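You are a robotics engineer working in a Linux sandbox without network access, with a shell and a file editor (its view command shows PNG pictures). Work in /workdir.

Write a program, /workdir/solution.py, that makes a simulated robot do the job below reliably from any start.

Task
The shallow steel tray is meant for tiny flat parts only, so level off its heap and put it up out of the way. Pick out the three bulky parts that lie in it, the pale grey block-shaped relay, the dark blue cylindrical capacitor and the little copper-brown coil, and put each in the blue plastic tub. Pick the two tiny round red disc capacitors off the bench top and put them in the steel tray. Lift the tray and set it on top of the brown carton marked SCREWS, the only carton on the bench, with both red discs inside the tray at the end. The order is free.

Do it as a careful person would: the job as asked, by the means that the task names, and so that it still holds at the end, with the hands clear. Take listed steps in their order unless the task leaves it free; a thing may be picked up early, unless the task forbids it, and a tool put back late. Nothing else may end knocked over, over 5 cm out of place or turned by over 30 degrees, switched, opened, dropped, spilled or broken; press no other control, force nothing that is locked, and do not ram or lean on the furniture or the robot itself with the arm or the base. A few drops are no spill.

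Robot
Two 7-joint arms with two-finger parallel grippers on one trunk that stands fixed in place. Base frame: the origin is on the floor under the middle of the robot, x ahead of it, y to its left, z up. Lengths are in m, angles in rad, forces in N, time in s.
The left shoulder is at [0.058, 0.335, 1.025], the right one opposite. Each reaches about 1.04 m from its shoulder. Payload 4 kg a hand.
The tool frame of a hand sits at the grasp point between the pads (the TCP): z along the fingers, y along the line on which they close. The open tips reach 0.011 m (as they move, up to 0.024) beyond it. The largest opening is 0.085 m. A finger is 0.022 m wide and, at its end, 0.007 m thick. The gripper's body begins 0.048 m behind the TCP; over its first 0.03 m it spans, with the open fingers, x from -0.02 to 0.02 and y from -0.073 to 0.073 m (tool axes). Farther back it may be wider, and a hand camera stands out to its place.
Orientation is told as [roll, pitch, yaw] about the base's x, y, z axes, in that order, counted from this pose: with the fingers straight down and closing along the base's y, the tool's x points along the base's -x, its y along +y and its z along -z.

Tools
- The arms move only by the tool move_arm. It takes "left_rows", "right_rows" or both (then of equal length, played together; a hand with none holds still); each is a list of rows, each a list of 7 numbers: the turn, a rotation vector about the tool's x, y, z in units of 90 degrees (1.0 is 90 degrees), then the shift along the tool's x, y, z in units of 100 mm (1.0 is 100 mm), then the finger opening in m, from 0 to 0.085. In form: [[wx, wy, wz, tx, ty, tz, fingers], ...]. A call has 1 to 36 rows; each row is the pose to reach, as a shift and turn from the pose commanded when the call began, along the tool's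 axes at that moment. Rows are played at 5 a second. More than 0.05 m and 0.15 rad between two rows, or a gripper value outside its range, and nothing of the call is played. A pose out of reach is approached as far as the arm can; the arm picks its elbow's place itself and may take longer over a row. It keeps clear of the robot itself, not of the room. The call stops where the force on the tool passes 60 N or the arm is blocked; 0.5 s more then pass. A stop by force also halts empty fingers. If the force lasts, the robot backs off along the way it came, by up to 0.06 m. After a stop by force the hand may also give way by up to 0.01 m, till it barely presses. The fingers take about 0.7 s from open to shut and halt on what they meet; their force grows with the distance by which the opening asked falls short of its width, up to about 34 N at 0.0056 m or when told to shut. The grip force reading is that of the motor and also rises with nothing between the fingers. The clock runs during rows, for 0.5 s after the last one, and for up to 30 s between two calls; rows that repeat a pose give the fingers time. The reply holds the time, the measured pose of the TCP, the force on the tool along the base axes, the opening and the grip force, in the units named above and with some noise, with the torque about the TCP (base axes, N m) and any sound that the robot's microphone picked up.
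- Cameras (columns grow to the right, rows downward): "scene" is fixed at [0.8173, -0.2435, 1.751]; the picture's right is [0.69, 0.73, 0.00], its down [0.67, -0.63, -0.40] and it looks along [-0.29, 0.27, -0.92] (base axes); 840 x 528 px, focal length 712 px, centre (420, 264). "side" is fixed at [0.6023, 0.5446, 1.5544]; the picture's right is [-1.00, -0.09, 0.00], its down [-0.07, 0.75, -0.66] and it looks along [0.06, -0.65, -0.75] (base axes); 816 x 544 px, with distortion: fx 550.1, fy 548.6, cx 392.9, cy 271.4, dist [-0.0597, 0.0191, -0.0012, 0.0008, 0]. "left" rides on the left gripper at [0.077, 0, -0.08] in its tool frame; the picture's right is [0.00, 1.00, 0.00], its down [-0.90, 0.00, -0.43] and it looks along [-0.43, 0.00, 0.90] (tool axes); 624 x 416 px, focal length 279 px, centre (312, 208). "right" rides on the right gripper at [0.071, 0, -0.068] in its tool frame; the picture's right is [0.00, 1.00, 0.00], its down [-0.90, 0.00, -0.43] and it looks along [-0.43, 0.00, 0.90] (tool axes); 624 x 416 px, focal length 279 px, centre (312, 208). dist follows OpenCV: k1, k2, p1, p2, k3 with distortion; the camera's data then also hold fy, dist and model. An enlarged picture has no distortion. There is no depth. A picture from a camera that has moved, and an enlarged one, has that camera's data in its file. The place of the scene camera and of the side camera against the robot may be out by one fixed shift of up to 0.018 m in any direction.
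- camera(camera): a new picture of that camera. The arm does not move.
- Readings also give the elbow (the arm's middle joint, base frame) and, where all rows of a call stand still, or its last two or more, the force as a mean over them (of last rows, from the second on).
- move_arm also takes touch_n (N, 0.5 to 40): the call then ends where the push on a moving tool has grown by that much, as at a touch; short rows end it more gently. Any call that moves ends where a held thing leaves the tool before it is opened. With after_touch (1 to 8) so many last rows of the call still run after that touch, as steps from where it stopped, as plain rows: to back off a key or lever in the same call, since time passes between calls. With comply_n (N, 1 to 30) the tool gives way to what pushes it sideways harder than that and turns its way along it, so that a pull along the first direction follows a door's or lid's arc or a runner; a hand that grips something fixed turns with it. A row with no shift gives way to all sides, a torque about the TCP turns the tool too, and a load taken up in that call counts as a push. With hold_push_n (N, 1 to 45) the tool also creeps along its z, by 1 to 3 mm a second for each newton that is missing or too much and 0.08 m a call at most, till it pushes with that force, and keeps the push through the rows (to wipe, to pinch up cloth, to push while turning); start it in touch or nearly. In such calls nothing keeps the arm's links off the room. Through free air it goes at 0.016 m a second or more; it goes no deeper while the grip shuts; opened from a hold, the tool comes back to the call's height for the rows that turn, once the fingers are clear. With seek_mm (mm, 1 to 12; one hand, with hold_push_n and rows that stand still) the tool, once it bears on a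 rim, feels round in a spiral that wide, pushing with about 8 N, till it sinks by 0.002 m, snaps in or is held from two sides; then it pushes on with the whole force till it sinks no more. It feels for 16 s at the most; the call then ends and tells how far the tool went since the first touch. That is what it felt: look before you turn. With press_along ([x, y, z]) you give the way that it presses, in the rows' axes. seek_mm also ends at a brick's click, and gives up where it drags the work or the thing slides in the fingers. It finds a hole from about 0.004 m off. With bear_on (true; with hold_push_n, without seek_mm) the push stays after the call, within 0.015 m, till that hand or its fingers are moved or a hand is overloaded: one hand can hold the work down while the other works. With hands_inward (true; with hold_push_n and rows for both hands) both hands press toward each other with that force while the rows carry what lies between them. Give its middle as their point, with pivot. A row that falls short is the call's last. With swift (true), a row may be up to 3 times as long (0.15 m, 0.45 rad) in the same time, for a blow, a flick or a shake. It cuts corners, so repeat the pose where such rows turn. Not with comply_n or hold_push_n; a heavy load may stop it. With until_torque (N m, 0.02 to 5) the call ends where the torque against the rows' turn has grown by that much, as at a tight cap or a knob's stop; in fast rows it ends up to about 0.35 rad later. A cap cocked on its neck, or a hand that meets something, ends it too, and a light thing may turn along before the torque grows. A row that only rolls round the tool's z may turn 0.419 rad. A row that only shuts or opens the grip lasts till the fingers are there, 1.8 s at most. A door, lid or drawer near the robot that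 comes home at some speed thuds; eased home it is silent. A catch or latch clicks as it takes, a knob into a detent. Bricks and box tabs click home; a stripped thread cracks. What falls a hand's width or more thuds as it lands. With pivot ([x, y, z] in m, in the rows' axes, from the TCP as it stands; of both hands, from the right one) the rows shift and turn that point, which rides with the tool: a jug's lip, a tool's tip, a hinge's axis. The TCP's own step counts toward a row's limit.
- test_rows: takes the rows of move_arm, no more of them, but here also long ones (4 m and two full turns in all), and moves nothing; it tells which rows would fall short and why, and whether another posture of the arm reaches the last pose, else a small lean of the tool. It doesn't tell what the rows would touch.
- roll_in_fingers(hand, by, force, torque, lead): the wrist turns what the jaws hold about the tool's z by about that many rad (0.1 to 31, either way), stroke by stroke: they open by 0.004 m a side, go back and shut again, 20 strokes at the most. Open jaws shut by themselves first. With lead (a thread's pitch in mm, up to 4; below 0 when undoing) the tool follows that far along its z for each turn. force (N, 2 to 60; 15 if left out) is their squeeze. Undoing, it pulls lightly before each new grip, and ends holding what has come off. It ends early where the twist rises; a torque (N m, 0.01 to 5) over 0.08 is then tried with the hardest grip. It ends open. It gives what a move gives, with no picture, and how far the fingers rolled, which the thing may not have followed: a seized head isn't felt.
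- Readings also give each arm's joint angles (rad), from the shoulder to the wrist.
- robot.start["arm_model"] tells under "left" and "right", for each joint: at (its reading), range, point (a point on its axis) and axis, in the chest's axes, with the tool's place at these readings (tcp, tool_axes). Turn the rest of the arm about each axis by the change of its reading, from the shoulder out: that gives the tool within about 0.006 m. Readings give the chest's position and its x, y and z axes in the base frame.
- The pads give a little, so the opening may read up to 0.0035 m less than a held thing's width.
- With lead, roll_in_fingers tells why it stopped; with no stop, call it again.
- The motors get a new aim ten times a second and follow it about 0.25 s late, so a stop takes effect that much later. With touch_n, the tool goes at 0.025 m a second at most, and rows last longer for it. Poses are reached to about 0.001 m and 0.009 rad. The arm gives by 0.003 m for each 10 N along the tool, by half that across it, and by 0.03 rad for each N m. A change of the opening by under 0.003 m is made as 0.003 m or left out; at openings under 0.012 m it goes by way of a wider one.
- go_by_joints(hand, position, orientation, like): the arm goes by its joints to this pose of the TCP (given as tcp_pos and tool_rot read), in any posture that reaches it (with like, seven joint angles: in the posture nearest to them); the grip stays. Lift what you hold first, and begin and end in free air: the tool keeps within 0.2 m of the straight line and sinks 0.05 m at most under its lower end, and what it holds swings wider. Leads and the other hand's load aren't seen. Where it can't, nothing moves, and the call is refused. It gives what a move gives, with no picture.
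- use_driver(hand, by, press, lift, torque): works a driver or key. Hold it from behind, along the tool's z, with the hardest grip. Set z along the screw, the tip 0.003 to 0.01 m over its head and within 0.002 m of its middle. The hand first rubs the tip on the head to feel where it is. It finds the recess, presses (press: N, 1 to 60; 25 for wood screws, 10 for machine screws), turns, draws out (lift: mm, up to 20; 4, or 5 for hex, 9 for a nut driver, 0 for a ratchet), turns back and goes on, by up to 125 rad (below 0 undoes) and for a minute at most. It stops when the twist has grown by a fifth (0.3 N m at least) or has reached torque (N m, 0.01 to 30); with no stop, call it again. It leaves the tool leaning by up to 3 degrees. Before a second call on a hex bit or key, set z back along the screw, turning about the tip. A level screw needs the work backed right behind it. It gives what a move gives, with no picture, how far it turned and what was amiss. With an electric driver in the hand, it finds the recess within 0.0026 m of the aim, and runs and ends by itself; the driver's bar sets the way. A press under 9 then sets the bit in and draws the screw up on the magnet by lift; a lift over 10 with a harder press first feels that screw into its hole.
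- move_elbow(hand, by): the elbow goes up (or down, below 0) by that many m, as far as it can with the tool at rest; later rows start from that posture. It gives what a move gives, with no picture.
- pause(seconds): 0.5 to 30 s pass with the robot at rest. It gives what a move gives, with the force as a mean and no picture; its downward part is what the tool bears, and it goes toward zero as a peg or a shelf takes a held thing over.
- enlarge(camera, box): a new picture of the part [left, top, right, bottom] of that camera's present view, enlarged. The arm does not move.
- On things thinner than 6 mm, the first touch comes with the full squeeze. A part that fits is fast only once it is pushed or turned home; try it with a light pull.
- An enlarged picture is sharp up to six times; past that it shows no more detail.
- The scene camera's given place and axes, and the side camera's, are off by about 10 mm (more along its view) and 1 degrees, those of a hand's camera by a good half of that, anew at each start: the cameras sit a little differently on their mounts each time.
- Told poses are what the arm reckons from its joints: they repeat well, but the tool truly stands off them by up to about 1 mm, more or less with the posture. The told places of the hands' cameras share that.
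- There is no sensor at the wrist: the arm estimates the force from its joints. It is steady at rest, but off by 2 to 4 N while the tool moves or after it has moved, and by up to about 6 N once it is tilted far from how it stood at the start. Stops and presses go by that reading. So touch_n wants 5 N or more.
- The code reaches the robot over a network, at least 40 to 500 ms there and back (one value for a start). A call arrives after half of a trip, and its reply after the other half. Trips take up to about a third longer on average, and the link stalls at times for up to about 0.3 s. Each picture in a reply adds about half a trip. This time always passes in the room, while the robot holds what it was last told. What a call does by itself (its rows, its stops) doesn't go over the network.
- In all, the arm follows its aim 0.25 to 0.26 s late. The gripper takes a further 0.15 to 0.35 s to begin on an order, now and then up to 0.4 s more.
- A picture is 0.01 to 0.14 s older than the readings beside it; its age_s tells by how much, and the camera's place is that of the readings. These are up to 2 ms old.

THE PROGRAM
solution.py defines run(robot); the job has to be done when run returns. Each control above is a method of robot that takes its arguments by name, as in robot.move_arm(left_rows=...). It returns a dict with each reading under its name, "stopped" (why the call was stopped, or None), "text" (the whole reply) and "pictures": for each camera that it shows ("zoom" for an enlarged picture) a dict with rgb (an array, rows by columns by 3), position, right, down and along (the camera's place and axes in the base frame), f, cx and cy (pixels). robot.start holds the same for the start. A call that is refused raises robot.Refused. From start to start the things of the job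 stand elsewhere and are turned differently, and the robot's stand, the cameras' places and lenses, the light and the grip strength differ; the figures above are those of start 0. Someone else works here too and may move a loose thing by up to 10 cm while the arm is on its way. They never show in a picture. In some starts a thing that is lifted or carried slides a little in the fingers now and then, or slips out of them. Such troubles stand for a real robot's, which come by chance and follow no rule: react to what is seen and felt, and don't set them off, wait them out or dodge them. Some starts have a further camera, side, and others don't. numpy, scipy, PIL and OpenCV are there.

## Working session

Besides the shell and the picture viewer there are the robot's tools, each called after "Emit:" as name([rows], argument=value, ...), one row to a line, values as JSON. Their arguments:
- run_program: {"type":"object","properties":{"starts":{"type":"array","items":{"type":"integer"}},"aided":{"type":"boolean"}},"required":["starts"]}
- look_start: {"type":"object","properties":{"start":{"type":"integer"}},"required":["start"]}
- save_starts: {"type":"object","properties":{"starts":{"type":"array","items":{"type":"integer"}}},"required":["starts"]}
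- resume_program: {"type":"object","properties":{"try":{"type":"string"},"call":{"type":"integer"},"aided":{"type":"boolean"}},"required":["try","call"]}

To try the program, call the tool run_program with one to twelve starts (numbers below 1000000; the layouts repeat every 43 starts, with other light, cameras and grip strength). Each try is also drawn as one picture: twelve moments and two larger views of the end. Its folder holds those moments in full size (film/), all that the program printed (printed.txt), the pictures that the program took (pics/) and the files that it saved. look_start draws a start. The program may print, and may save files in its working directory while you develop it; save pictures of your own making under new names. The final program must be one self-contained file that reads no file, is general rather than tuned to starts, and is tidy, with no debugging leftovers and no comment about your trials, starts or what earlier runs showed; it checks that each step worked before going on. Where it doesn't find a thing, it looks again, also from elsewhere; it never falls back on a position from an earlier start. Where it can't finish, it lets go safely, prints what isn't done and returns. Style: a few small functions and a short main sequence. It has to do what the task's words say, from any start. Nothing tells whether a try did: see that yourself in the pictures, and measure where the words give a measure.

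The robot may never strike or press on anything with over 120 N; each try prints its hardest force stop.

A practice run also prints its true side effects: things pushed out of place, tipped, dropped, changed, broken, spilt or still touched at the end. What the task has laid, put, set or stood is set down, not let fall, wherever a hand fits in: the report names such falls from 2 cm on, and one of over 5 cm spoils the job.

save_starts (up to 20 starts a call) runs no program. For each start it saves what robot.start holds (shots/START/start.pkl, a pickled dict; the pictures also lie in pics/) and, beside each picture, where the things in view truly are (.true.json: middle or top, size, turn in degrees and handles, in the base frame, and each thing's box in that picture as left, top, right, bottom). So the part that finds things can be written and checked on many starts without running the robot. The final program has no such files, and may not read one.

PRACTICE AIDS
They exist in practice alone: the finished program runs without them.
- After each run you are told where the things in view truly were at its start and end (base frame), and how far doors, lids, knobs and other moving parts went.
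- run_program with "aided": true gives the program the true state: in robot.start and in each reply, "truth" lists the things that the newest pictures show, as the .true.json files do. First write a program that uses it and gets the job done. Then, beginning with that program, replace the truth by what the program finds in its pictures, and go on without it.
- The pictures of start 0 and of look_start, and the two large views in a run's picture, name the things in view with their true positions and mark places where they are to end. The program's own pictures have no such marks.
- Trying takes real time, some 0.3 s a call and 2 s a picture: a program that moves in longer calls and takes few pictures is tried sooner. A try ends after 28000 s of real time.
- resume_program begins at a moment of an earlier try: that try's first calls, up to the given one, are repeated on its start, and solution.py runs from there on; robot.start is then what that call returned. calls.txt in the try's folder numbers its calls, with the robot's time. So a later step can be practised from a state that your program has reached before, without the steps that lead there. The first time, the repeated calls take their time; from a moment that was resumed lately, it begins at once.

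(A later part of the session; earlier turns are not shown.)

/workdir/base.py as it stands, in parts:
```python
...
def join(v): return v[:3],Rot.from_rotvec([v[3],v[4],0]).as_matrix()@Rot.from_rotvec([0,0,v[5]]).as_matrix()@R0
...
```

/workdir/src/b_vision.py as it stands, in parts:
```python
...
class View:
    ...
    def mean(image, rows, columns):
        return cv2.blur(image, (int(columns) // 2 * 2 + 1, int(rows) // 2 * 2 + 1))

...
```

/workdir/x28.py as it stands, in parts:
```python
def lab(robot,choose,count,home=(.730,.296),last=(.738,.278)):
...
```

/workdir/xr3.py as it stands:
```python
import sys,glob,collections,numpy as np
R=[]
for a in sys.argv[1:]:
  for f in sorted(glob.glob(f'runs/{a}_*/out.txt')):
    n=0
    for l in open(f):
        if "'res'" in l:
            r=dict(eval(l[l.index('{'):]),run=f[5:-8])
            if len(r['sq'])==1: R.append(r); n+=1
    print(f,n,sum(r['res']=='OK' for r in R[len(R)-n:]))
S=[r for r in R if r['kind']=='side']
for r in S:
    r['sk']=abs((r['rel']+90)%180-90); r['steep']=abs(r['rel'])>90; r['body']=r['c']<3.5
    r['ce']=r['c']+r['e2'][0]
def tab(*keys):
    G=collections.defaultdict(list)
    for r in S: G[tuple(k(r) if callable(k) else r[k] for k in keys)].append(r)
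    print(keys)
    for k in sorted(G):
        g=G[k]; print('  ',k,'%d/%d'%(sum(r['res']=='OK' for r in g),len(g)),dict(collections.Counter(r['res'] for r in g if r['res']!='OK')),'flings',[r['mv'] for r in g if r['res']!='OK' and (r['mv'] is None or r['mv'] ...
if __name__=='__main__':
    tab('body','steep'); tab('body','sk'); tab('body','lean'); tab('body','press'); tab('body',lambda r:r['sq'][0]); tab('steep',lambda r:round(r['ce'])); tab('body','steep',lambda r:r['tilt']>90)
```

```bash
cd /workdir && cat > xr4.py <<'E'
import sys
from xr3 import *
for run in sorted({r['run'] for r in R}):
    print(run)
    print(' '.join(('%s%s%d/%d/%.0f%s:%.1f,%.0f'%({'OK':'Y','miss':'M','lift':'L','shake':'S'}[r['res']],'-' if r['steep'] else '+',r['sk'],r['lean'],r['ce'],'u' if r['tilt']>90 else '',r['w'],r['g']) if r['kind']=='side' else r['res'][0].lower()+'rec') for r in R if r['run']==run))
    print('  e2y',np.mean([r['e2'][1]*(-1 if r['steep'] else 1) for r in S if r['run']==run]).round(2),'T',np.mean([r['T'] for r in S if r['run']==run]).round(2),'g ok',np.mean([r['g'] for r in S if r['run']==run and r['w']>9]).round(1))
E
python3 xr4.py 029 030 | tail -21
```

```text
029_start273
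orec Y+10/32/2:6.8,4 Y+0/32/8:7.6,6 Y+30/30/2:6.8,20 L+30/37/3:8.8,9 Y+30/45/9:8.5,10 Y+0/42/10:7.9,6 Y+0/32/8:7.6,5 Y+10/32/6:7.2,5 Y+0/42/9:7.9,6 orec Y+20/30/3:9.2,17 Y+10/42/8:7.6,4 Y+30/45/10:8.5,16 Y+0/16/-1:9.2,8 Y-10/8/7u:8.5,9 Y-10/0/-1u:9.2,9 Y-30/45/2u:8.8,12 Y-10/8/8u:7.9,8 Y-0/8/8u:8.5,7 S-10/0/-2u:9.2,17 lrec lrec lrec orec Y-30/37/7u:7.6,6 lrec lrec
  e2y 0.16 T -0.12 g ok 12.8
030_start316
orec L+20/30/1:8.5,16 Y+0/42/10:8.2,12 Y+0/16/8:8.2,26 S+0/16/-1:9.2,25 mrec orec Y-0/16/1u:9.2,11 Y-10/16/8u:7.5,27 Y-20/37/7u:7.1,12 Y-30/37/4u:9.2,12 S-20/37/-1u:9.9,23 orec Y-0/42/6u:7.5,29 M-0/24/5u:4.4,0 S-0/24/-2u:9.2,12 orec Y-10/32/6u:7.5,27 Y-0/24/-2u:9.2,25 Y-0/42/-1u:9.2,25 M-10/16/6u:4.1,24 L-20/37/4u:6.8,23 L-0/24/4u:8.2,26 L-10/16/-0u:9.2,22 lrec lrec orec L-0/16/0u:9.2,24 M-0/24/-2u:3.7,0 L-30/45/0u:9.5,15 Y-0/42/-2u:9.2,23 Y-20/45/6u:7.1,27 Y-20/30/8u:7.5,26 Y-10/32/5u:7.1,24 Y-10/8/6u:8.5,26 Y-0/8/1u:9.2,24 M-30/30/-2u:4.4,1 orec S+10/42/1u:9.5,12 srec orec M+0/8/8:4.1,0 Y+0/16/2:8.8,24 Y+10/24/-0:8.8,23 M+30/37/6:3.1,0 srec srec lrec lrec orec M-0/42/1:0.0,24 Y-10/32/1:9.2,23 Y-0/42/3:7.1,30 M-20/37/1:6.1,0 S-0/32/-2u:9.2,13 orec M-30/45/3u:4.1,0 Y-0/42/5u:7.5,28 S-0/32/1u:9.2,25 orec M-20/37/5:4.4,0 S-10/32/5:7.5,11 lrec orec M-10/24/-2u:4.1,0 Y-20/30/8:7.5,8 Y-0/42/6:7.5,5 Y-10/42/-0:9.2,24 L-0/8/0:4.8,4 L-0/8/-1:8.8,22 S-0/16/1:9.2,23 lrec orec L+0/32/2:6.8,5 Y+0/24/7:7.5,10 S+0/32/10:8.2,26 orec Y+10/42/10:8.2,25 L+0/42/3:6.5,7 L+10/8/6:9.2,24 M+20/30/7:4.4,0 M+10/32/-2u:4.1,0 M+0/16/5u:6.1,0 L+20/45/0u:9.2,23 Y+0/32/8u:8.2,7
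  e2y -0.1 T 0.34 g ok 20.5
030_start359
orec Y+30/37/7:7.7,4 Y+0/16/9:8.0,21 Y+10/16/1:9.1,19 Y+10/8/2:8.8,20 Y+0/32/1:9.1,9 Y+30/30/8:8.0,7 Y+0/32/-0:9.1,19 Y+10/8/2:8.8,20 Y+0/16/9:8.0,6 Y+0/32/2:8.0,5 Y+10/32/2:9.1,19 Y+20/37/8:8.0,9 Y+20/37/1:8.8,19 Y+0/32/7:7.7,8 Y+10/24/7:7.7,3 Y+0/8/2:8.8,10 Y+0/32/9:8.0,7 Y+30/37/6:7.7,6 Y+10/24/8:8.0,20 Y+0/24/0:9.1,11 Y+10/42/8:8.0,6 Y+10/24/9:8.0,6 L+20/37/3:8.4,20 L+20/30/1u:9.5,17 L+30/37/2u:9.5,12 Y+0/24/8:7.7,8 L+0/42/12:7.7,3 L+10/16/7:7.7,18 M+10/8/8:3.8,0 Y+0/8/8:8.0,4 Y+20/45/8:7.7,5 Y+10/8/1:8.0,8 Y+0/32/1:9.1,11 L+30/45/4:8.8,13 Y+10/42/1:9.5,19 Y+10/42/2:9.5,18 Y+30/45/4:6.6,7 Y+0/8/2:9.1,9 Y+0/8/2:8.8,19 Y+0/42/11:8.0,9 Y+0/32/9:8.0,6 Y+0/16/6:7.7,6 Y+10/32/6:7.3,20 L+10/24/2:8.4,10 Y+0/32/9:8.0,21 Y+20/30/9:8.4,9 Y+20/37/8:8.0,7 Y+10/24/-1:9.1,19 Y+0/8/8:8.0,8 Y+0/8/2:8.8,19 M+10/42/9:3.8,0 L+10/8/-0:4.9,3 Y+30/30/2:9.1,10 Y+30/37/7:8.0,6 Y+0/24/9:8.0,7 Y+20/45/9:8.4,21
  e2y -0.03 T -0.3 g ok 14.7
030_start402
orec Y+10/32/3:6.7,6 L+0/16/4:7.2,5 L+10/8/7u:9.1,18 Y+0/16/8u:7.9,7 M+10/8/11u:3.6,0 lrec mrec mrec lrec mrec mrec orec L+0/8/9u:7.7,6 Y+10/42/6u:7.7,4 L+10/24/8u:7.7,21 M+30/45/6u:4.1,24 mrec srec orec Y-10/32/6:7.7,21 Y-0/24/2:9.1,10 L-10/8/-1:8.4,16 M-10/32/-1:4.8,2 Y-0/24/-1:9.1,21 orec L+10/24/2u:9.1,18 M+0/8/11u:6.0,0 Y+0/24/10u:7.9,21 M+10/42/13u:6.5,1 Y+10/32/8u:7.7,7 Y+20/45/8u:7.7,13 Y+0/42/2u:9.1,20 Y+0/16/2u:9.1,19
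  e2y -0.22 T -2.6 g ok 17.5
030_start445
orec Y+30/45/2:9.6,13 Y+10/32/7:7.2,11 Y+0/42/1:9.1,15 L+20/45/1:9.6,13 Y+0/42/7:7.7,4 Y+0/24/9:7.9,16 Y+20/45/7:7.2,10 Y+0/32/3:6.7,3 Y+0/8/-0:8.9,15 Y+0/42/9:7.7,15 Y+20/37/2:8.9,12 Y+10/42/7:7.2,5 Y+10/8/0:8.9,16 Y+0/8/7:7.9,5 Y+10/42/11:7.9,12 Y+10/32/7:7.7,17 Y+0/42/3:9.1,15 Y+0/16/8:7.9,6 Y+0/8/7:9.1,9 S+10/32/6:7.2,16 lrec orec Y+20/30/7:7.9,7 L+20/37/-0:9.6,13 Y+30/30/7:7.2,18 Y+10/42/2:9.6,14 Y+10/16/-0:9.1,14 Y+10/16/6:7.2,17 Y+30/45/7:7.9,16 Y+20/37/0:7.2,7 Y+20/37/8:7.7,18 Y+10/32/3:8.4,16 L+20/37/7:7.2,18 lrec orec Y-10/32/5:7.2,6 Y-0/42/4:7.2,18 Y-20/30/7:8.9,9 Y-20/45/3:7.2,15 Y-0/42/0:9.1,15 Y-10/42/-1:9.1,14 Y-10/8/-1:8.9,8 Y-10/32/0:9.1,15 S-10/32/1:8.9,14 M-30/45/-2:4.8,0 L-10/24/4:7.9,14 Y-30/30/1:9.6,14 Y-0/8/4:9.1,14 Y-0/24/6:7.2,5 L-20/30/6:8.4,16 Y-30/37/3:8.4,10 Y-0/24/7:7.7,5 Y-10/8/-0:8.4,16 S-10/24/8:7.2,6 Y+10/32/7u:7.2,16 S+30/37/2u:9.6,12 lrec mrec lrec orec lrec orec L-10/32/0u:9.1,14 Y-0/16/9u:7.7,17 Y-0/8/0u:9.1,14 M-10/24/-2u:3.6,0 lrec orec orec M+30/45/-0u:4.1,5 Y+0/16/2:6.7,17 Y+10/42/1:9.6,15 Y+10/24/0:9.1,13 Y+20/45/7:7.7,17 Y+10/24/8:7.9,16 S+10/8/2:8.9,16 Y+20/37/7:7.7,17 Y+30/45/1:9.1,14 Y+0/8/7:9.1,14 Y+10/16/10:7.9,17 Y+10/32/8:7.9,16 Y+20/30/8:7.9,15 L+0/8/-0:8.4,14
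  e2y -0.05 T -0.03 g ok 13.7
030_start488
orec Y+10/42/7:7.6,23 L+30/30/-0:6.8,4 Y+0/16/-1:9.2,12 L+10/16/8:8.0,24 L+10/8/8:7.6,26 Y+30/37/8:8.0,25 Y+0/16/-0:9.2,20 Y+0/8/6:8.8,22 Y+0/16/7:7.6,5 Y+20/30/9:8.4,21 Y+0/42/1:9.2,23 Y+0/8/8:9.2,22 Y+10/24/-1:9.2,12 Y+0/32/6:7.2,26 Y+0/32/-0:9.2,21 L+10/24/2:8.4,23 Y+0/8/7:8.0,23 L+30/37/0:9.2,22 orec Y+10/24/5:7.2,26 Y+0/32/7:7.6,24 Y+0/24/5:7.2,26 Y+10/42/0:9.2,22 Y+20/37/6:6.8,26 Y+10/8/0:9.2,22 Y+0/16/-0:9.2,12 Y+0/32/2:9.2,11 Y+0/42/1:9.2,10 M+30/30/-2:0.0,21 Y+20/30/1:9.6,20 Y+20/37/6:7.6,7 Y+10/24/-1:9.2,19 Y+0/16/-0:9.2,20 Y+0/24/8:7.6,24 Y+30/45/1:9.6,21 Y+10/24/0:9.2,21 Y+10/42/7:7.2,23 L+20/45/-1:8.4,8 Y+0/16/1:9.2,22 Y+10/32/5:7.6,25 Y+20/37/2:8.0,17 Y+0/42/1:9.2,23 S+10/8/-0:8.0,25 orec Y-10/32/7:7.6,5 Y-10/32/-1:9.2,12 Y-10/16/0:9.2,19 Y-0/24/-1:9.2,23 Y-10/42/1:9.2,22 Y-0/32/-1:9.2,20 Y-10/8/8:8.4,21 L-10/32/-1:9.2,21 lrec lrec lrec orec orec lrec orec M-30/37/-2:4.0,0 M-30/45/-3:5.6,0 M-10/42/10:4.0,1 Y-30/37/0:9.6,19 Y-10/8/1:9.2,20 M-20/30/1:5.2,1 Y-20/37/-1:9.6,17 Y-0/8/6:8.4,23 orec Y+10/24/-1:9.2,13 Y+0/16/1:9.2,11 Y+0/16/6:7.6,7 S+30/45/2:9.6,20 orec Y-0/32/6:7.2,4 M-30/45/-3:4.0,0 srec orec Y+10/16/8u:8.0,24 lrec lrec orec Y-0/16/0:9.2,12
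  e2y 0.01 T 0.66 g ok 18.2
030_start531
orec Y+30/45/0:9.3,32 Y+0/42/1:9.3,30 Y+0/42/8:7.7,34 Y+0/8/-0:9.0,28 Y+0/8/0:9.3,27 Y+0/42/6:7.0,35 Y+0/42/8:7.7,33 Y+10/16/-1:9.3,27 Y+30/45/2:8.3,22 Y+0/8/8:9.3,29 Y+0/42/9:7.7,35 Y+30/45/6:7.0,7 Y+0/32/8:7.7,8 Y+0/8/6:8.0,33 S+0/8/8:9.3,28
  e2y -0.09 T -0.09 g ok 28.8
```

```bash
cd /workdir && cat > xr5.py <<'E'
import xr3
from xr3 import *
xr3.S[:]=[r for r in S if r['tilt']<90]
tab('body','steep','sk'); tab('body','steep',lambda r:r['lean']//15); tab('body','steep','press'); tab('body','steep',lambda r:r['sq'][0])
xr3.S[:]=[r for r in S if not r['steep']]
tab(lambda r:r['sk']>10,lambda r:round(r['ce']))
E
python3 xr5.py 029 030 | tail -n +8
```

```text
('body', 'steep', 'sk')
   (False, False, 0) 42/46 {'miss': 1, 'shake': 2, 'lift': 1} flings [57.1, None]
   (False, False, 10) 20/27 {'lift': 4, 'miss': 2, 'shake': 1} flings [26.0]
   (False, False, 20) 14/16 {'miss': 1, 'lift': 1} flings [39.5]
   (False, False, 30) 10/11 {'miss': 1} flings [28.8]
   (False, True, 0) 9/9 {} flings []
   (False, True, 10) 4/8 {'shake': 2, 'lift': 1, 'miss': 1} flings [39.7]
   (False, True, 20) 3/5 {'miss': 1, 'lift': 1} flings []
   (False, True, 30) 1/1 {} flings []
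   (True, False, 0) 30/35 {'shake': 1, 'lift': 4} flings [73.0]
   (True, False, 10) 24/29 {'lift': 3, 'shake': 2} flings [33.0]
   (True, False, 20) 6/11 {'lift': 5} flings []
   (True, False, 30) 8/14 {'lift': 4, 'miss': 1, 'shake': 1} flings [39.8, 46.1]
   (True, True, 0) 5/9 {'miss': 1, 'lift': 2, 'shake': 1} flings [35.9]
   (True, True, 10) 10/14 {'lift': 2, 'miss': 1, 'shake': 1} flings [46.8]
   (True, True, 20) 1/3 {'miss': 2} flings []
   (True, True, 30) 2/6 {'miss': 4} flings [18.8]
('body', 'steep', <function <lambda> at 0x7fba91979580>)
   (False, False, 0) 10/15 {'miss': 2, 'lift': 2, 'shake': 1} flings [None]
   (False, False, 1) 20/22 {'lift': 2} flings []
   (False, False, 2) 48/55 {'miss': 3, 'shake': 2, 'lift': 2} flings [28.8, 57.1, 26.0, 39.5]
   (False, False, 3) 8/8 {} flings []
   (False, True, 0) 3/3 {} flings []
   (False, True, 1) 3/5 {'lift': 1, 'shake': 1} flings []
   (False, True, 2) 10/14 {'miss': 2, 'shake': 1, 'lift': 1} flings [39.7]
   (False, True, 3) 1/1 {} flings []
   (True, False, 0) 12/16 {'lift': 2, 'shake': 2} flings [33.0]
   (True, False, 1) 20/24 {'shake': 1, 'lift': 3} flings [73.0]
   (True, False, 2) 30/39 {'lift': 8, 'miss': 1} flings [39.8]
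   (True, False, 3) 6/10 {'lift': 3, 'shake': 1} flings [46.1]
   (True, True, 0) 3/6 {'lift': 3} flings []
   (True, True, 1) 4/5 {'shake': 1} flings [35.9]
   (True, True, 2) 11/18 {'miss': 5, 'shake': 1, 'lift': 1} flings [46.8]
   (True, True, 3) 0/3 {'miss': 3} flings [18.8]
('body', 'steep', 'press')
   (False, False, 0.5) 36/42 {'miss': 3, 'lift': 2, 'shake': 1} flings [28.8, 26.0, 39.5]
   (False, False, 2.5) 50/58 {'shake': 2, 'miss': 2, 'lift': 4} flings [57.1, None]
   (False, True, 0.5) 6/10 {'lift': 2, 'shake': 1, 'miss': 1} flings []
   (False, True, 2.5) 11/13 {'miss': 1, 'shake': 1} flings [39.7]
   (True, False, 0.5) 35/45 {'lift': 7, 'miss': 1, 'shake': 2} flings [33.0, 46.1]
   (True, False, 2.5) 33/44 {'lift': 9, 'shake': 2} flings [73.0, 39.8]
   (True, True, 0.5) 5/12 {'miss': 3, 'lift': 3, 'shake': 1} flings [18.8]
   (True, True, 2.5) 13/20 {'miss': 5, 'shake': 1, 'lift': 1} flings [35.9, 46.8]
('body', 'steep', <function <lambda> at 0x7fba91979580>)
   (False, False, 0.0042) 32/43 {'miss': 4, 'shake': 3, 'lift': 4} flings [28.8, 57.1, 26.0, 39.5, None]
   (False, False, 0.0055) 54/57 {'miss': 1, 'lift': 2} flings []
   (False, True, 0.0042) 6/8 {'shake': 1, 'miss': 1} flings [39.7]
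   (False, True, 0.0055) 11/15 {'miss': 1, 'lift': 2, 'shake': 1} flings []
   (True, False, 0.0042) 32/45 {'lift': 8, 'shake': 4, 'miss': 1} flings [73.0, 39.8, 33.0, 46.1]
   (True, False, 0.0055) 36/44 {'lift': 8} flings []
   (True, True, 0.0042) 10/16 {'miss': 4, 'lift': 2} flings [46.8, 18.8]
   (True, True, 0.0055) 8/16 {'miss': 4, 'lift': 2, 'shake': 2} flings [35.9]
(<function <lambda> at 0x7fba91979580>, <function <lambda> at 0x7fba91597f60>)
   (False, -1) 7/8 {'shake': 1} flings [73.0]
   (False, 0) 16/19 {'lift': 2, 'shake': 1} flings [33.0]
   (False, 1) 13/13 {} flings []
   (False, 2) 14/18 {'lift': 3, 'shake': 1} flings []
   (False, 3) 4/5 {'lift': 1} flings []
   (False, 4) 0/1 {'lift': 1} flings []
   (False, 5) 3/3 {} flings []
   (False, 6) 9/11 {'lift': 1, 'shake': 1} flings [26.0]
   (False, 7) 15/16 {'lift': 1} flings []
   (False, 8) 18/23 {'miss': 2, 'lift': 2, 'shake': 1} flings [None]
   (False, 9) 11/12 {'miss': 1} flings []
   (False, 10) 4/5 {'shake': 1} flings [57.1]
   (False, 11) 2/2 {} flings []
   (False, 12) 0/1 {'lift': 1} flings []
   (True, -2) 0/1 {'miss': 1} flings []
   (True, -1) 0/1 {'lift': 1} flings []
   (True, 0) 2/5 {'lift': 3} flings [39.8]
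   (True, 1) 4/6 {'lift': 2} flings []
   (True, 2) 6/7 {'shake': 1} flings [46.1]
   (True, 3) 1/3 {'lift': 2} flings []
   (True, 4) 1/2 {'lift': 1} flings []
   (True, 6) 4/5 {'miss': 1} flings [28.8]
   (True, 7) 8/10 {'miss': 1, 'lift': 1} flings [39.5]
   (True, 8) 7/7 {} flings []
   (True, 9) 4/4 {} flings []
   (True, 10) 1/1 {} flings []
```

```bash
cd /workdir
cat > choose28.py <<'E'


def choose(rng):
    pick=lambda *a:a[rng.integers(len(a))]
    skew=pick(0,0,0,10,10,20,30); lean=pick(8,16,24,32,42) if skew<=10 else pick(30,37,45)
    body=rng.random()<.5
    c=rng.uniform(-.5,1.5) if body else rng.uniform(5.5,8)
    t=dict(kind='side',rel=pick(0,180)+skew*pick(-1,1),lean=lean,c=round(float(c),1),op=.0155 if skew<=10 else .02,sq=pick([.0068],[.0077]) if body else pick([.0055],[.0062]),press=pick(.5,2.5))
    if lean<10: t['along']=pick(3,6)
    return t
def run(robot): lab(robot,choose,70)
E
cat src/[a-d]_*.py x28.py choose28.py > solution.py; python3 -m py_compile solution.py
```

```text
(no output)
```

Emit:
run_program(starts=[574,617,660,703,316,488], aided=true)

```text
start 574: the program ran to its end; ended at 1204 s after 771 calls; force stops 0; side effects: none; picture: runs/031_start574/film.png
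truly, at the start (base frame, m): relay middle [0.77, -0.01, 0.775], turned 180.0 degrees; blue parts tub middle [0.84, -0.175, 0.78], turned -150.0 degrees; capacitor middle [0.692, -0.006, 0.771], turned -90.0 degrees; choke coil middle [0.734, -0.012, 0.77], turned 180.0 degrees; disc capacitor middle [0.738, 0.278, 0.762], turned -53.0 degrees; parts tray middle [0.73, -0.01, 0.77], turned 175.0 degrees; disc capacitor middle [0.793, 0.08, 0.762], turned 63.0 degrees; spares box middle [0.64, -0.201, 0.805], turned 12.0 degrees; iron rest middle [0.615, 0.12, 0.782], turned -92.0 degrees; far socket switch middle [0.573, 0.345, 0.798], turned to -10.0 degrees (shut -10.0, open 10.0); heat sink middle [0.624, 0.284, 0.775], turned -130.0 degrees; black plug adapter middle [0.564, 0.401, 0.812], turned -120.0 degrees; AV line tester middle [0.73, 0.15, 0.777], turned -176.0 degrees; middle socket switch middle [0.596, 0.383, 0.798], turned to -10.0 degrees (shut -10.0, open 10.0); tester switch middle [0.765, 0.162, 0.795], turned to -10.0 degrees (shut -10.0, open 10.0); extension board middle [0.579, 0.392, 0.778], turned -120.0 degrees
truly, at the end (base frame, m): relay middle [0.77, -0.01, 0.775], turned 180.0 degrees; blue parts tub middle [0.84, -0.175, 0.78], turned -150.0 degrees; capacitor middle [0.692, -0.006, 0.771], turned -90.0 degrees; choke coil middle [0.734, -0.012, 0.77], turned 180.0 degrees; disc capacitor middle [0.729, 0.3, 0.762], turned 109.0 degrees; parts tray middle [0.73, -0.01, 0.77], turned 175.0 degrees; disc capacitor middle [0.793, 0.08, 0.762], turned 63.0 degrees; spares box middle [0.64, -0.201, 0.805], turned 12.0 degrees; red slider middle [0.705, 0.353, 0.774], slid to -0.0 (shut 0.0, open 0.012); screw middle [0.673, 0.315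, 0.762], turned 130.0 degrees; black jumper wire middle [0.722, 0.308, 0.761]; slide switch middle [0.704, 0.351, 0.765], turned -94.0 degrees; heat sink middle [0.624, 0.284, 0.775], turned -130.0 degrees; screw middle [0.674, 0.345, 0.762], turned 60.0 degrees; resistor middle [0.725, 0.348, 0.761], turned -100.0 degrees; disc capacitor middle [0.748, 0.343, 0.762], turned -110.0 degrees
truly, parts that move: far socket switch turns from -10 (shut) to 10 (open) degrees: -10 at the start, -10 to -10 on the way, -10 at the end; middle socket switch turns from -10 (shut) to 10 (open) degrees: -10 at the start, -10 to -10 on the way, -10 at the end; tester switch turns from -10 (shut) to 10 (open) degrees: -10 at the start, -10 to -10 on the way, -10 at the end; red slider slides from 0 (shut) to 12 (open) mm: -0 at the start, -0 to -0 on the way, -0 at the end; sprung battery contact slides from 0 (shut) to 4 (open) mm: -0 at the start, -0 to -0 on the way, -0 at the end; black test button slides from 0 (shut) to 1 (open) mm: -0 at the start, -0 to -0 on the way, -0 at the end

start 617: the program ran to its end; ended at 1172 s after 793 calls; force stops 0; side effects: none; picture: runs/031_start617/film.png
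truly, at the start (base frame, m): relay middle [0.77, -0.01, 0.775], turned 180.0 degrees; blue parts tub middle [0.84, -0.175, 0.78], turned -150.0 degrees; capacitor middle [0.692, -0.006, 0.771], turned -90.0 degrees; choke coil middle [0.734, -0.012, 0.77], turned 180.0 degrees; disc capacitor middle [0.738, 0.278, 0.762], turned -53.0 degrees; parts tray middle [0.73, -0.01, 0.77], turned 175.0 degrees; disc capacitor middle [0.793, 0.08, 0.762], turned 63.0 degrees; spares box middle [0.64, -0.201, 0.805], turned 12.0 degrees; far socket switch middle [0.573, 0.345, 0.798], turned to -10.0 degrees (shut -10.0, open 10.0); black plug adapter middle [0.564, 0.401, 0.812], turned -120.0 degrees; middle socket switch middle [0.596, 0.383, 0.798], turned to -10.0 degrees (shut -10.0, open 10.0); heat sink middle [0.624, 0.284, 0.775], turned -130.0 degrees; orange iron plug middle [0.59, 0.434, 0.808], turned -120.0 degrees; extension board middle [0.579, 0.392, 0.778], turned -120.0 degrees; iron rest middle [0.615, 0.12, 0.782], turned -92.0 degrees; near socket switch middle [0.617, 0.419, 0.798], turned to -10.0 degrees (shut -10.0, open 10.0)
truly, at the end (base frame, m): relay middle [0.77, -0.01, 0.775], turned 180.0 degrees; blue parts tub middle [0.84, -0.175, 0.78], turned -150.0 degrees; capacitor middle [0.692, -0.006, 0.771], turned -90.0 degrees; choke coil middle [0.734, -0.012, 0.77], turned 180.0 degrees; disc capacitor middle [0.735, 0.29, 0.762], turned -96.0 degrees; parts tray middle [0.73, -0.01, 0.77], turned 175.0 degrees; disc capacitor middle [0.793, 0.08, 0.762], turned 63.0 degrees; spares box middle [0.64, -0.201, 0.805], turned 12.0 degrees; red slider middle [0.705, 0.353, 0.774], slid to -0.0 (shut 0.0, open 0.012); black jumper wire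 middle [0.722, 0.308, 0.761]; screw middle [0.673, 0.315, 0.762], turned 130.0 degrees; slide switch middle [0.704, 0.351, 0.765], turned -94.0 degrees; diode middle [0.671, 0.331, 0.761], turned -60.0 degrees; heat sink middle [0.624, 0.284, 0.775], turned -130.0 degrees; screw middle [0.674, 0.345, 0.762], turned 60.0 degrees; resistor middle [0.725, 0.348, 0.761], turned -100.0 degrees
truly, parts that move: far socket switch turns from -10 (shut) to 10 (open) degrees: -10 at the start, -10 to -10 on the way, -10 at the end; middle socket switch turns from -10 (shut) to 10 (open) degrees: -10 at the start, -10 to -10 on the way, -10 at the end; near socket switch turns from -10 (shut) to 10 (open) degrees: -10 at the start, -10 to -10 on the way, -10 at the end; tester switch turns from -10 (shut) to 10 (open) degrees: -10 at the start, -10 to -10 on the way, -10 at the end; sprung battery contact slides from 0 (shut) to 4 (open) mm: -0 at the start, -0 to -0 on the way, -0 at the end; black test button slides from 0 (shut) to 1 (open) mm: -0 at the start, -0 to -0 on the way, -0 at the end; red slider slides from 0 (shut) to 12 (open) mm: -0 at the start, -0 to -0 on the way, -0 at the end

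start 660: the program ran to its end; ended at 815 s after 455 calls; force stops 0; side effects: none; picture: runs/031_start660/film.png
truly, at the start (base frame, m): relay middle [0.77, -0.01, 0.775], turned 180.0 degrees; blue parts tub middle [0.84, -0.175, 0.78], turned -150.0 degrees; capacitor middle [0.692, -0.006, 0.771], turned -90.0 degrees; choke coil middle [0.734, -0.012, 0.77], turned 180.0 degrees; disc capacitor middle [0.738, 0.278, 0.762], turned -53.0 degrees; parts tray middle [0.73, -0.01, 0.77], turned 175.0 degrees; disc capacitor middle [0.793, 0.08, 0.762], turned 63.0 degrees; spares box middle [0.64, -0.201, 0.805], turned 12.0 degrees; iron rest middle [0.615, 0.12, 0.782], turned -92.0 degrees; far socket switch middle [0.573, 0.345, 0.798], turned to -10.0 degrees (shut -10.0, open 10.0); black plug adapter middle [0.564, 0.401, 0.812], turned -120.0 degrees; heat sink middle [0.624, 0.284, 0.775], turned -130.0 degrees; middle socket switch middle [0.596, 0.383, 0.798], turned to -10.0 degrees (shut -10.0, open 10.0); extension board middle [0.579, 0.392, 0.778], turned -120.0 degrees; orange iron plug middle [0.59, 0.434, 0.808], turned -120.0 degrees; AV line tester middle [0.73, 0.15, 0.777], turned -176.0 degrees
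truly, at the end (base frame, m): relay middle [0.77, -0.01, 0.775], turned 180.0 degrees; blue parts tub middle [0.84, -0.175, 0.78], turned -150.0 degrees; capacitor middle [0.692, -0.006, 0.771], turned -90.0 degrees; choke coil middle [0.734, -0.012, 0.77], turned 180.0 degrees; disc capacitor middle [0.73, 0.306, 0.762], turned -100.0 degrees; parts tray middle [0.73, -0.01, 0.77], turned 175.0 degrees; disc capacitor middle [0.793, 0.08, 0.762], turned 63.0 degrees; spares box middle [0.64, -0.201, 0.805], turned 12.0 degrees; red slider middle [0.705, 0.353, 0.774], slid to -0.0 (shut 0.0, open 0.012); screw middle [0.673, 0.315, 0.762], turned 130.0 degrees; slide switch middle [0.704, 0.351, 0.765], turned -94.0 degrees; black jumper wire middle [0.722, 0.307, 0.761]; diode middle [0.671, 0.331, 0.761], turned -60.0 degrees; screw middle [0.674, 0.345, 0.762], turned 60.0 degrees; resistor middle [0.725, 0.348, 0.761], turned -100.0 degrees; heat sink middle [0.624, 0.284, 0.775], turned -130.0 degrees
truly, parts that move: far socket switch turns from -10 (shut) to 10 (open) degrees: -10 at the start, -10 to -10 on the way, -10 at the end; middle socket switch turns from -10 (shut) to 10 (open) degrees: -10 at the start, -10 to -10 on the way, -10 at the end; tester switch turns from -10 (shut) to 10 (open) degrees: -10 at the start, -10 to -10 on the way, -10 at the end; red slider slides from 0 (shut) to 12 (open) mm: -0 at the start, -0 to -0 on the way, -0 at the end; sprung battery contact slides from 0 (shut) to 4 (open) mm: -0 at the start, -0 to -0 on the way, -0 at the end; black test button slides from 0 (shut) to 1 (open) mm: -0 at the start, -0 to -0 on the way, -0 at the end; near socket switch turns from -10 (shut) to 10 (open) degrees: -10 at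 the start, -10 to -10 on the way, -10 at the end

start 703: the program ran to its end; ended at 1606 s after 1044 calls; force stops 0; side effects: none; picture: runs/031_start703/film.png
truly, at the start (base frame, m): relay middle [0.77, -0.01, 0.775], turned 180.0 degrees; blue parts tub middle [0.84, -0.175, 0.78], turned -150.0 degrees; capacitor middle [0.692, -0.006, 0.771], turned -90.0 degrees; choke coil middle [0.734, -0.012, 0.77], turned 180.0 degrees; disc capacitor middle [0.738, 0.278, 0.762], turned -53.0 degrees; parts tray middle [0.73, -0.01, 0.77], turned 175.0 degrees; disc capacitor middle [0.793, 0.08, 0.762], turned 63.0 degrees; spares box middle [0.64, -0.201, 0.805], turned 12.0 degrees; far socket switch middle [0.573, 0.345, 0.798], turned to -10.0 degrees (shut -10.0, open 10.0); black plug adapter middle [0.564, 0.401, 0.812], turned -120.0 degrees; mains switch middle [0.528, -0.284, 0.637], turned to 10.0 degrees (shut -10.0, open 10.0); iron rest middle [0.615, 0.12, 0.782], turned -92.0 degrees; middle socket switch middle [0.596, 0.383, 0.798], turned to -10.0 degrees (shut -10.0, open 10.0); heat sink middle [0.624, 0.284, 0.775], turned -130.0 degrees; orange iron plug middle [0.59, 0.434, 0.808], turned -120.0 degrees; extension board middle [0.579, 0.392, 0.778], turned -120.0 degrees
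truly, at the end (base frame, m): relay middle [0.77, -0.01, 0.775], turned 180.0 degrees; blue parts tub middle [0.84, -0.175, 0.78], turned -150.0 degrees; capacitor middle [0.692, -0.006, 0.771], turned -90.0 degrees; choke coil middle [0.734, -0.012, 0.77], turned 180.0 degrees; disc capacitor middle [0.727, 0.294, 0.762], turned -162.0 degrees; parts tray middle [0.73, -0.01, 0.77], turned 175.0 degrees; disc capacitor middle [0.793, 0.08, 0.762], turned 63.0 degrees; spares box middle [0.64, -0.201, 0.805], turned 12.0 degrees; screw middle [0.673, 0.315, 0.762], turned 130.0 degrees; black jumper wire middle [0.718, 0.305, 0.761]; heat sink middle [0.624, 0.284, 0.775], turned -130.0 degrees; red slider middle [0.705, 0.353, 0.774], slid to -0.0 (shut 0.0, open 0.012); screw middle [0.674, 0.345, 0.762], turned 60.0 degrees; slide switch middle [0.704, 0.351, 0.765], turned -94.0 degrees; resistor middle [0.725, 0.348, 0.761], turned -100.0 degrees; diode middle [0.767, 0.289, 0.761], turned -170.0 degrees
truly, parts that move: far socket switch turns from -10 (shut) to 10 (open) degrees: -10 at the start, -10 to -10 on the way, -10 at the end; mains switch turns from -10 (shut) to 10 (open) degrees: 10 at the start, 10 to 10 on the way, 10 at the end; middle socket switch turns from -10 (shut) to 10 (open) degrees: -10 at the start, -10 to -10 on the way, -10 at the end; tester switch turns from -10 (shut) to 10 (open) degrees: -10 at the start, -10 to -10 on the way, -10 at the end; red slider slides from 0 (shut) to 12 (open) mm: -0 at the start, -0 to -0 on the way, -0 at the end; sprung battery contact slides from 0 (shut) to 4 (open) mm: -0 at the start, -0 to -0 on the way, -0 at the end; black test button slides from 0 (shut) to 1 (open) mm: -0 at the start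, -0 to -0 on the way, -0 at the end

start 316: the program ran to its end; ended at 1353 s after 798 calls; force stops 0; side effects: none; picture: runs/031_start316/film.png
truly, at the start (base frame, m): relay middle [0.77, -0.01, 0.775], turned 180.0 degrees; blue parts tub middle [0.84, -0.175, 0.78], turned -150.0 degrees; capacitor middle [0.692, -0.006, 0.771], turned -90.0 degrees; choke coil middle [0.734, -0.012, 0.77], turned 180.0 degrees; disc capacitor middle [0.738, 0.278, 0.762], turned -53.0 degrees; parts tray middle [0.73, -0.01, 0.77], turned 175.0 degrees; disc capacitor middle [0.793, 0.08, 0.762], turned 63.0 degrees; spares box middle [0.64, -0.201, 0.805], turned 12.0 degrees; far socket switch middle [0.573, 0.345, 0.798], turned to -10.0 degrees (shut -10.0, open 10.0); black plug adapter middle [0.564, 0.401, 0.812], turned -120.0 degrees; iron rest middle [0.615, 0.12, 0.782], turned -92.0 degrees; middle socket switch middle [0.596, 0.383, 0.798], turned to -10.0 degrees (shut -10.0, open 10.0); heat sink middle [0.624, 0.284, 0.775], turned -130.0 degrees; extension board middle [0.579, 0.392, 0.778], turned -120.0 degrees; orange iron plug middle [0.59, 0.434, 0.808], turned -120.0 degrees; near socket switch middle [0.617, 0.419, 0.798], turned to -10.0 degrees (shut -10.0, open 10.0)
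truly, at the end (base frame, m): relay middle [0.77, -0.01, 0.775], turned 180.0 degrees; blue parts tub middle [0.84, -0.175, 0.78], turned -150.0 degrees; capacitor middle [0.692, -0.006, 0.771], turned -90.0 degrees; choke coil middle [0.734, -0.012, 0.77], turned 180.0 degrees; disc capacitor middle [0.72, 0.324, 0.762], turned -89.0 degrees; parts tray middle [0.73, -0.01, 0.77], turned 175.0 degrees; disc capacitor middle [0.793, 0.08, 0.762], turned 63.0 degrees; spares box middle [0.64, -0.201, 0.805], turned 12.0 degrees; red slider middle [0.705, 0.353, 0.774], slid to 0.0 (shut 0.0, open 0.012); slide switch middle [0.704, 0.351, 0.765], turned -94.0 degrees; screw middle [0.673, 0.315, 0.762], turned 130.0 degrees; screw middle [0.674, 0.345, 0.762], turned 60.0 degrees; black jumper wire middle [0.722, 0.308, 0.761]; resistor middle [0.729, 0.348, 0.761], turned -100.0 degrees; silver capacitor middle [0.679, 0.388, 0.767], turned -150.0 degrees; disc capacitor middle [0.748, 0.343, 0.762], turned -110.0 degrees
truly, parts that move: far socket switch turns from -10 (shut) to 10 (open) degrees: -10 at the start, -10 to -10 on the way, -10 at the end; middle socket switch turns from -10 (shut) to 10 (open) degrees: -10 at the start, -10 to -10 on the way, -10 at the end; near socket switch turns from -10 (shut) to 10 (open) degrees: -10 at the start, -10 to -10 on the way, -10 at the end; tester switch turns from -10 (shut) to 10 (open) degrees: -10 at the start, -10 to -10 on the way, -10 at the end; sprung battery contact slides from 0 (shut) to 4 (open) mm: -0 at the start, -0 to -0 on the way, -0 at the end; black test button slides from 0 (shut) to 1 (open) mm: -0 at the start, -0 to -0 on the way, -0 at the end; red slider slides from 0 (shut) to 12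 (open) mm: -0 at the start, -0 to -0 on the way, 0 at the end

start 488: the program ran to its end; ended at 1673 s after 1041 calls; force stops 0; side effects: none; picture: runs/031_start488/film.png
truly, at the start (base frame, m): relay middle [0.77, -0.01, 0.775], turned 180.0 degrees; blue parts tub middle [0.84, -0.175, 0.78], turned -150.0 degrees; capacitor middle [0.692, -0.006, 0.771], turned -90.0 degrees; choke coil middle [0.734, -0.012, 0.77], turned 180.0 degrees; disc capacitor middle [0.738, 0.278, 0.762], turned -53.0 degrees; parts tray middle [0.73, -0.01, 0.77], turned 175.0 degrees; disc capacitor middle [0.793, 0.08, 0.762], turned 63.0 degrees; spares box middle [0.64, -0.201, 0.805], turned 12.0 degrees; far socket switch middle [0.573, 0.345, 0.798], turned to -10.0 degrees (shut -10.0, open 10.0); black plug adapter middle [0.564, 0.401, 0.812], turned -120.0 degrees; heat sink middle [0.624, 0.284, 0.775], turned -130.0 degrees; iron rest middle [0.615, 0.12, 0.782], turned -92.0 degrees; middle socket switch middle [0.596, 0.383, 0.798], turned to -10.0 degrees (shut -10.0, open 10.0); extension board middle [0.579, 0.392, 0.778], turned -120.0 degrees; orange iron plug middle [0.59, 0.434, 0.808], turned -120.0 degrees; near socket switch middle [0.617, 0.419, 0.798], turned to -10.0 degrees (shut -10.0, open 10.0)
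truly, at the end (base frame, m): relay middle [0.77, -0.01, 0.775], turned 180.0 degrees; blue parts tub middle [0.84, -0.175, 0.78], turned -150.0 degrees; capacitor middle [0.692, -0.006, 0.771], turned -90.0 degrees; choke coil middle [0.734, -0.012, 0.77], turned 180.0 degrees; disc capacitor middle [0.728, 0.299, 0.762], turned 74.0 degrees; parts tray middle [0.73, -0.01, 0.77], turned 175.0 degrees; disc capacitor middle [0.793, 0.08, 0.762], turned 63.0 degrees; spares box middle [0.64, -0.201, 0.805], turned 12.0 degrees; black jumper wire middle [0.722, 0.308, 0.761]; screw middle [0.673, 0.315, 0.762], turned 130.0 degrees; diode middle [0.767, 0.289, 0.761], turned -170.0 degrees; screw middle [0.774, 0.26, 0.762], turned 40.0 degrees; heat sink middle [0.624, 0.284, 0.775], turned -130.0 degrees; diode middle [0.671, 0.331, 0.761], turned -60.0 degrees; red slider middle [0.705, 0.353, 0.774], slid to -0.0 (shut 0.0, open 0.012); slide switch middle [0.704, 0.351, 0.765], turned -94.0 degrees
truly, parts that move: far socket switch turns from -10 (shut) to 10 (open) degrees: -10 at the start, -10 to -10 on the way, -10 at the end; middle socket switch turns from -10 (shut) to 10 (open) degrees: -10 at the start, -10 to -10 on the way, -10 at the end; near socket switch turns from -10 (shut) to 10 (open) degrees: -10 at the start, -10 to -10 on the way, -10 at the end; tester switch turns from -10 (shut) to 10 (open) degrees: -10 at the start, -10 to -10 on the way, -10 at the end; sprung battery contact slides from 0 (shut) to 4 (open) mm: -0 at the start, -0 to -0 on the way, -0 at the end; black test button slides from 0 (shut) to 1 (open) mm: -0 at the start, -0 to -0 on the way, -0 at the end; red slider slides from 0 (shut) to 12 (open) mm: -0 at the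 start, -0 to -0 on the way, -0 at the end
```

```bash
cd /workdir; python3 xr5.py 031 | head -6; cat > xr6.py <<'E'
import xr3
from xr3 import *
A=list(S)
xr3.S[:]=[r for r in A if r['sq'][0]>.005]
tab(lambda r:r['tilt']>90,'body','steep',lambda r:r['sq'][0])
xr3.S[:]=[r for r in A if r['sq'][0]>.005 and r['tilt']<90]
tab('body','steep','sk'); tab('body','steep',lambda r:min(r['lean']//10,4)); tab('body','steep','press')
E
python3 xr6.py 029 030 031 | tail -n +14
```

```text
runs/031_start316/out.txt 53 26
runs/031_start488/out.txt 70 64
runs/031_start574/out.txt 45 38
runs/031_start617/out.txt 46 39
runs/031_start660/out.txt 18 12
runs/031_start703/out.txt 70 51
(<function <lambda> at 0x7f0cf30937e0>, 'body', 'steep', <function <lambda> at 0x7f0cf30b8040>)
   (False, False, False, 0.0055) 91/102 {'miss': 3, 'lift': 7, 'shake': 1} flings [15.7]
   (False, False, False, 0.0062) 34/44 {'lift': 8, 'miss': 2} flings [16.8]
   (False, False, True, 0.0055) 24/31 {'miss': 1, 'lift': 5, 'shake': 1} flings []
   (False, False, True, 0.0062) 11/13 {'lift': 1, 'miss': 1} flings []
   (False, True, False, 0.0055) 36/44 {'lift': 8} flings []
   (False, True, False, 0.0068) 30/44 {'lift': 10, 'shake': 3, 'miss': 1} flings [15.8, 23.9, 15.7]
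   (False, True, False, 0.0077) 29/36 {'miss': 3, 'lift': 2, 'shake': 2} flings [24.2]
   (False, True, True, 0.0055) 8/16 {'miss': 4, 'lift': 2, 'shake': 2} flings [35.9]
   (False, True, True, 0.0068) 12/14 {'miss': 1, 'lift': 1} flings [33.3]
   (False, True, True, 0.0077) 19/23 {'miss': 3, 'lift': 1} flings []
   (True, False, False, 0.0055) 6/12 {'miss': 4, 'lift': 2} flings []
   (True, False, False, 0.0062) 1/1 {} flings []
   (True, False, True, 0.0055) 17/19 {'lift': 1, 'miss': 1} flings []
   (True, False, True, 0.0062) 3/5 {'miss': 2} flings []
   (True, True, False, 0.0055) 2/7 {'shake': 1, 'lift': 4} flings [29.9]
   (True, True, False, 0.0068) 2/4 {'miss': 1, 'shake': 1} flings []
   (True, True, False, 0.0077) 3/4 {'lift': 1} flings []
   (True, True, True, 0.0055) 4/10 {'shake': 3, 'lift': 3} flings [19.2, 86.8, 39.0]
   (True, True, True, 0.0068) 5/7 {'lift': 2} flings []
   (True, True, True, 0.0077) 5/5 {} flings []
('body', 'steep', 'sk')
   (False, False, 0) 66/74 {'lift': 7, 'miss': 1} flings []
   (False, False, 10) 25/34 {'lift': 7, 'miss': 1, 'shake': 1} flings [15.7]
   (False, False, 20) 19/21 {'miss': 1, 'lift': 1} flings []
   (False, False, 30) 15/17 {'miss': 2} flings [16.8]
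   (False, True, 0) 11/12 {'miss': 1} flings []
   (False, True, 10) 11/16 {'lift': 4, 'shake': 1} flings []
   (False, True, 20) 8/10 {'miss': 1, 'lift': 1} flings []
   (False, True, 30) 5/6 {'lift': 1} flings []
   (True, False, 0) 48/58 {'lift': 6, 'miss': 3, 'shake': 1} flings [15.8]
   (True, False, 10) 25/31 {'lift': 4, 'shake': 2} flings [23.9, 15.7]
   (True, False, 20) 11/20 {'lift': 6, 'shake': 2, 'miss': 1} flings [24.2]
   (True, False, 30) 11/15 {'lift': 4} flings []
   (True, True, 0) 23/27 {'lift': 1, 'shake': 1, 'miss': 2} flings [35.9]
   (True, True, 10) 14/16 {'lift': 1, 'shake': 1} flings []
   (True, True, 20) 0/4 {'miss': 3, 'lift': 1} flings []
   (True, True, 30) 2/6 {'miss': 3, 'lift': 1} flings [33.3]
('body', 'steep', <function <lambda> at 0x7f0cf30937e0>)
   (False, False, 0) 13/19 {'miss': 2, 'lift': 3, 'shake': 1} flings [15.7]
   (False, False, 1) 14/22 {'lift': 8} flings []
   (False, False, 2) 18/20 {'lift': 2} flings []
   (False, False, 3) 47/50 {'miss': 2, 'lift': 1} flings []
   (False, False, 4) 33/35 {'lift': 1, 'miss': 1} flings [16.8]
   (False, True, 0) 4/4 {} flings []
   (False, True, 1) 3/3 {} flings []
   (False, True, 2) 6/12 {'lift': 4, 'shake': 1, 'miss': 1} flings []
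   (False, True, 3) 15/18 {'miss': 1, 'lift': 2} flings []
   (False, True, 4) 7/7 {} flings []
   (True, False, 0) 12/15 {'lift': 3} flings []
   (True, False, 1) 17/26 {'lift': 5, 'shake': 2, 'miss': 2} flings [15.8, 15.7]
   (True, False, 2) 9/9 {} flings []
   (True, False, 3) 37/47 {'lift': 6, 'miss': 1, 'shake': 3} flings [23.9, 24.2]
   (True, False, 4) 20/27 {'lift': 6, 'miss': 1} flings []
   (True, True, 0) 8/10 {'lift': 2} flings []
   (True, True, 1) 7/8 {'shake': 1} flings [35.9]
   (True, True, 2) 8/9 {'miss': 1} flings []
   (True, True, 3) 10/16 {'miss': 3, 'shake': 1, 'lift': 2} flings []
   (True, True, 4) 6/10 {'miss': 4} flings [33.3]
('body', 'steep', 'press')
   (False, False, 0.5) 57/66 {'lift': 7, 'miss': 1, 'shake': 1} flings [16.8, 15.7]
   (False, False, 2.5) 68/80 {'miss': 4, 'lift': 8} flings []
   (False, True, 0.5) 18/22 {'lift': 3, 'shake': 1} flings []
   (False, True, 2.5) 17/22 {'miss': 2, 'lift': 3} flings []
   (True, False, 0.5) 49/65 {'lift': 9, 'shake': 4, 'miss': 3} flings [15.7, 24.2]
   (True, False, 2.5) 46/59 {'lift': 11, 'miss': 1, 'shake': 1} flings [15.8, 23.9]
   (True, True, 0.5) 18/26 {'lift': 4, 'shake': 1, 'miss': 3} flings []
   (True, True, 2.5) 21/27 {'miss': 5, 'shake': 1} flings [35.9, 33.3]
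```

```bash
cd /workdir && cat > xr7.py <<'E'
from xr3 import *
for sq in (.0055,.0062,.0068,.0077):
    g=[r for r in S if r['sq'][0]==sq]
    print(sq,'OK g2',np.percentile([r['g2'] for r in g if r['res']=='OK'],[0,5,25,50,100]),'w2',np.percentile([r['w2'] for r in g if r['res']=='OK'],[0,5,50,100]))
    print('   miss',[(r['w'],r['g']) for r in g if r['res']=='miss'])
    print('   lift',[(r['w'],r['g'],r['mv'],int(r['tilt2']>90)) for r in g if r['res']=='lift' and r['tilt']<90])
E
python3 xr7.py 029 030 031 | tail -12
```

```text
0.0055 OK g2 [ 2.7    4.135  5.9    8.15  34.9  ] w2 [6.7   7.035 7.9   9.5  ]
   miss [(6.1, 0.3), (4.1, 0.1), (4.4, 0.0), (4.4, 0.1), (6.1, 0.0), (6.0, 0.5), (6.5, 0.7), (4.8, 0.0), (5.6, 0.1), (5.2, 0.6), (5.4, 0.0), (5.1, 0.2), (5.6, 0.3)]
   lift [(8.8, 9.0, 0.8, 0), (8.8, 21.8, 0.8, 0), (6.8, 4.9, 6.7, 0), (7.7, 3.1, 2.8, 0), (7.7, 18.3, 7.5, 0), (7.2, 4.6, 12.8, 1), (8.4, 16.0, 1.8, 0), (9.6, 12.6, 3.8, 0), (9.6, 13.2, 2.3, 0), (7.9, 14.2, 1.1, 0), (8.4, 15.9, 12.5, 0), (8.4, 14.0, 1.3, 0), (6.8, 4.2, 3.6, 0), (8.4, 8.0, 3.3, 0), (8.2, 7.9, 1.0, 0), (8.2, 5.0, 0.6, 0), (7.5, 4.4, 0.8, 0), (7.6, 22.8, 2.0, 0), (7.7, 18.2, 2.1, 0), (7.5, 7.7, 2.7, 0), (7.2, 28.4, 2.9, 0), (9.2, 13.0, 2.6, 0)]
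0.0062 OK g2 [ 2.2   3.24  4.    5.   26.9 ] w2 [6.8 7.1 7.7 9.5]
   miss [(5.1, 0.1), (7.6, 2.6), (10.9, 1.5), (7.2, 0.2), (6.0, 0.1)]
   lift [(7.5, 25.0, 9.4, 0), (7.5, 3.8, 1.3, 0), (7.5, 4.7, 7.2, 0), (6.8, 2.7, 2.5, 0), (7.1, 3.8, 0.6, 0), (7.5, 4.7, 0.2, 0), (7.7, 3.1, 2.0, 0), (7.7, 17.3, 4.4, 0), (8.5, 6.0, 5.5, 0)]
0.0068 OK g2 [ 1.6  4.3  5.5  6.8 23. ] w2 [6.8 8.4 9.2 9.6]
   miss [(6.0, 0.1), (6.0, 0.7), (6.0, 0.0)]
   lift [(8.5, 20.0, 4.2, 0), (9.2, 9.7, 0.6, 0), (8.5, 20.7, 0.5, 0), (8.8, 16.6, 4.4, 0), (8.8, 20.8, 0.5, 0), (9.2, 10.7, 15.8, 0), (9.6, 18.5, 2.1, 0), (8.1, 4.6, 2.9, 0), (8.4, 4.2, 0.8, 0), (9.6, 5.9, 1.1, 0), (8.1, 3.1, 1.0, 0)]
0.0077 OK g2 [ 2.2  2.7  3.5  4.8 36.1] w2 [ 7.2    8.475  9.2   10.1  ]
   miss [(12.2, 0.0), (11.2, 0.0), (7.7, 1.3), (7.2, 0.0), (9.2, 4.9), (8.8, 0.2)]
   lift [(9.2, 4.4, 2.9, 0), (9.6, 13.9, 6.3, 0), (8.8, 17.1, 2.5, 0)]
```

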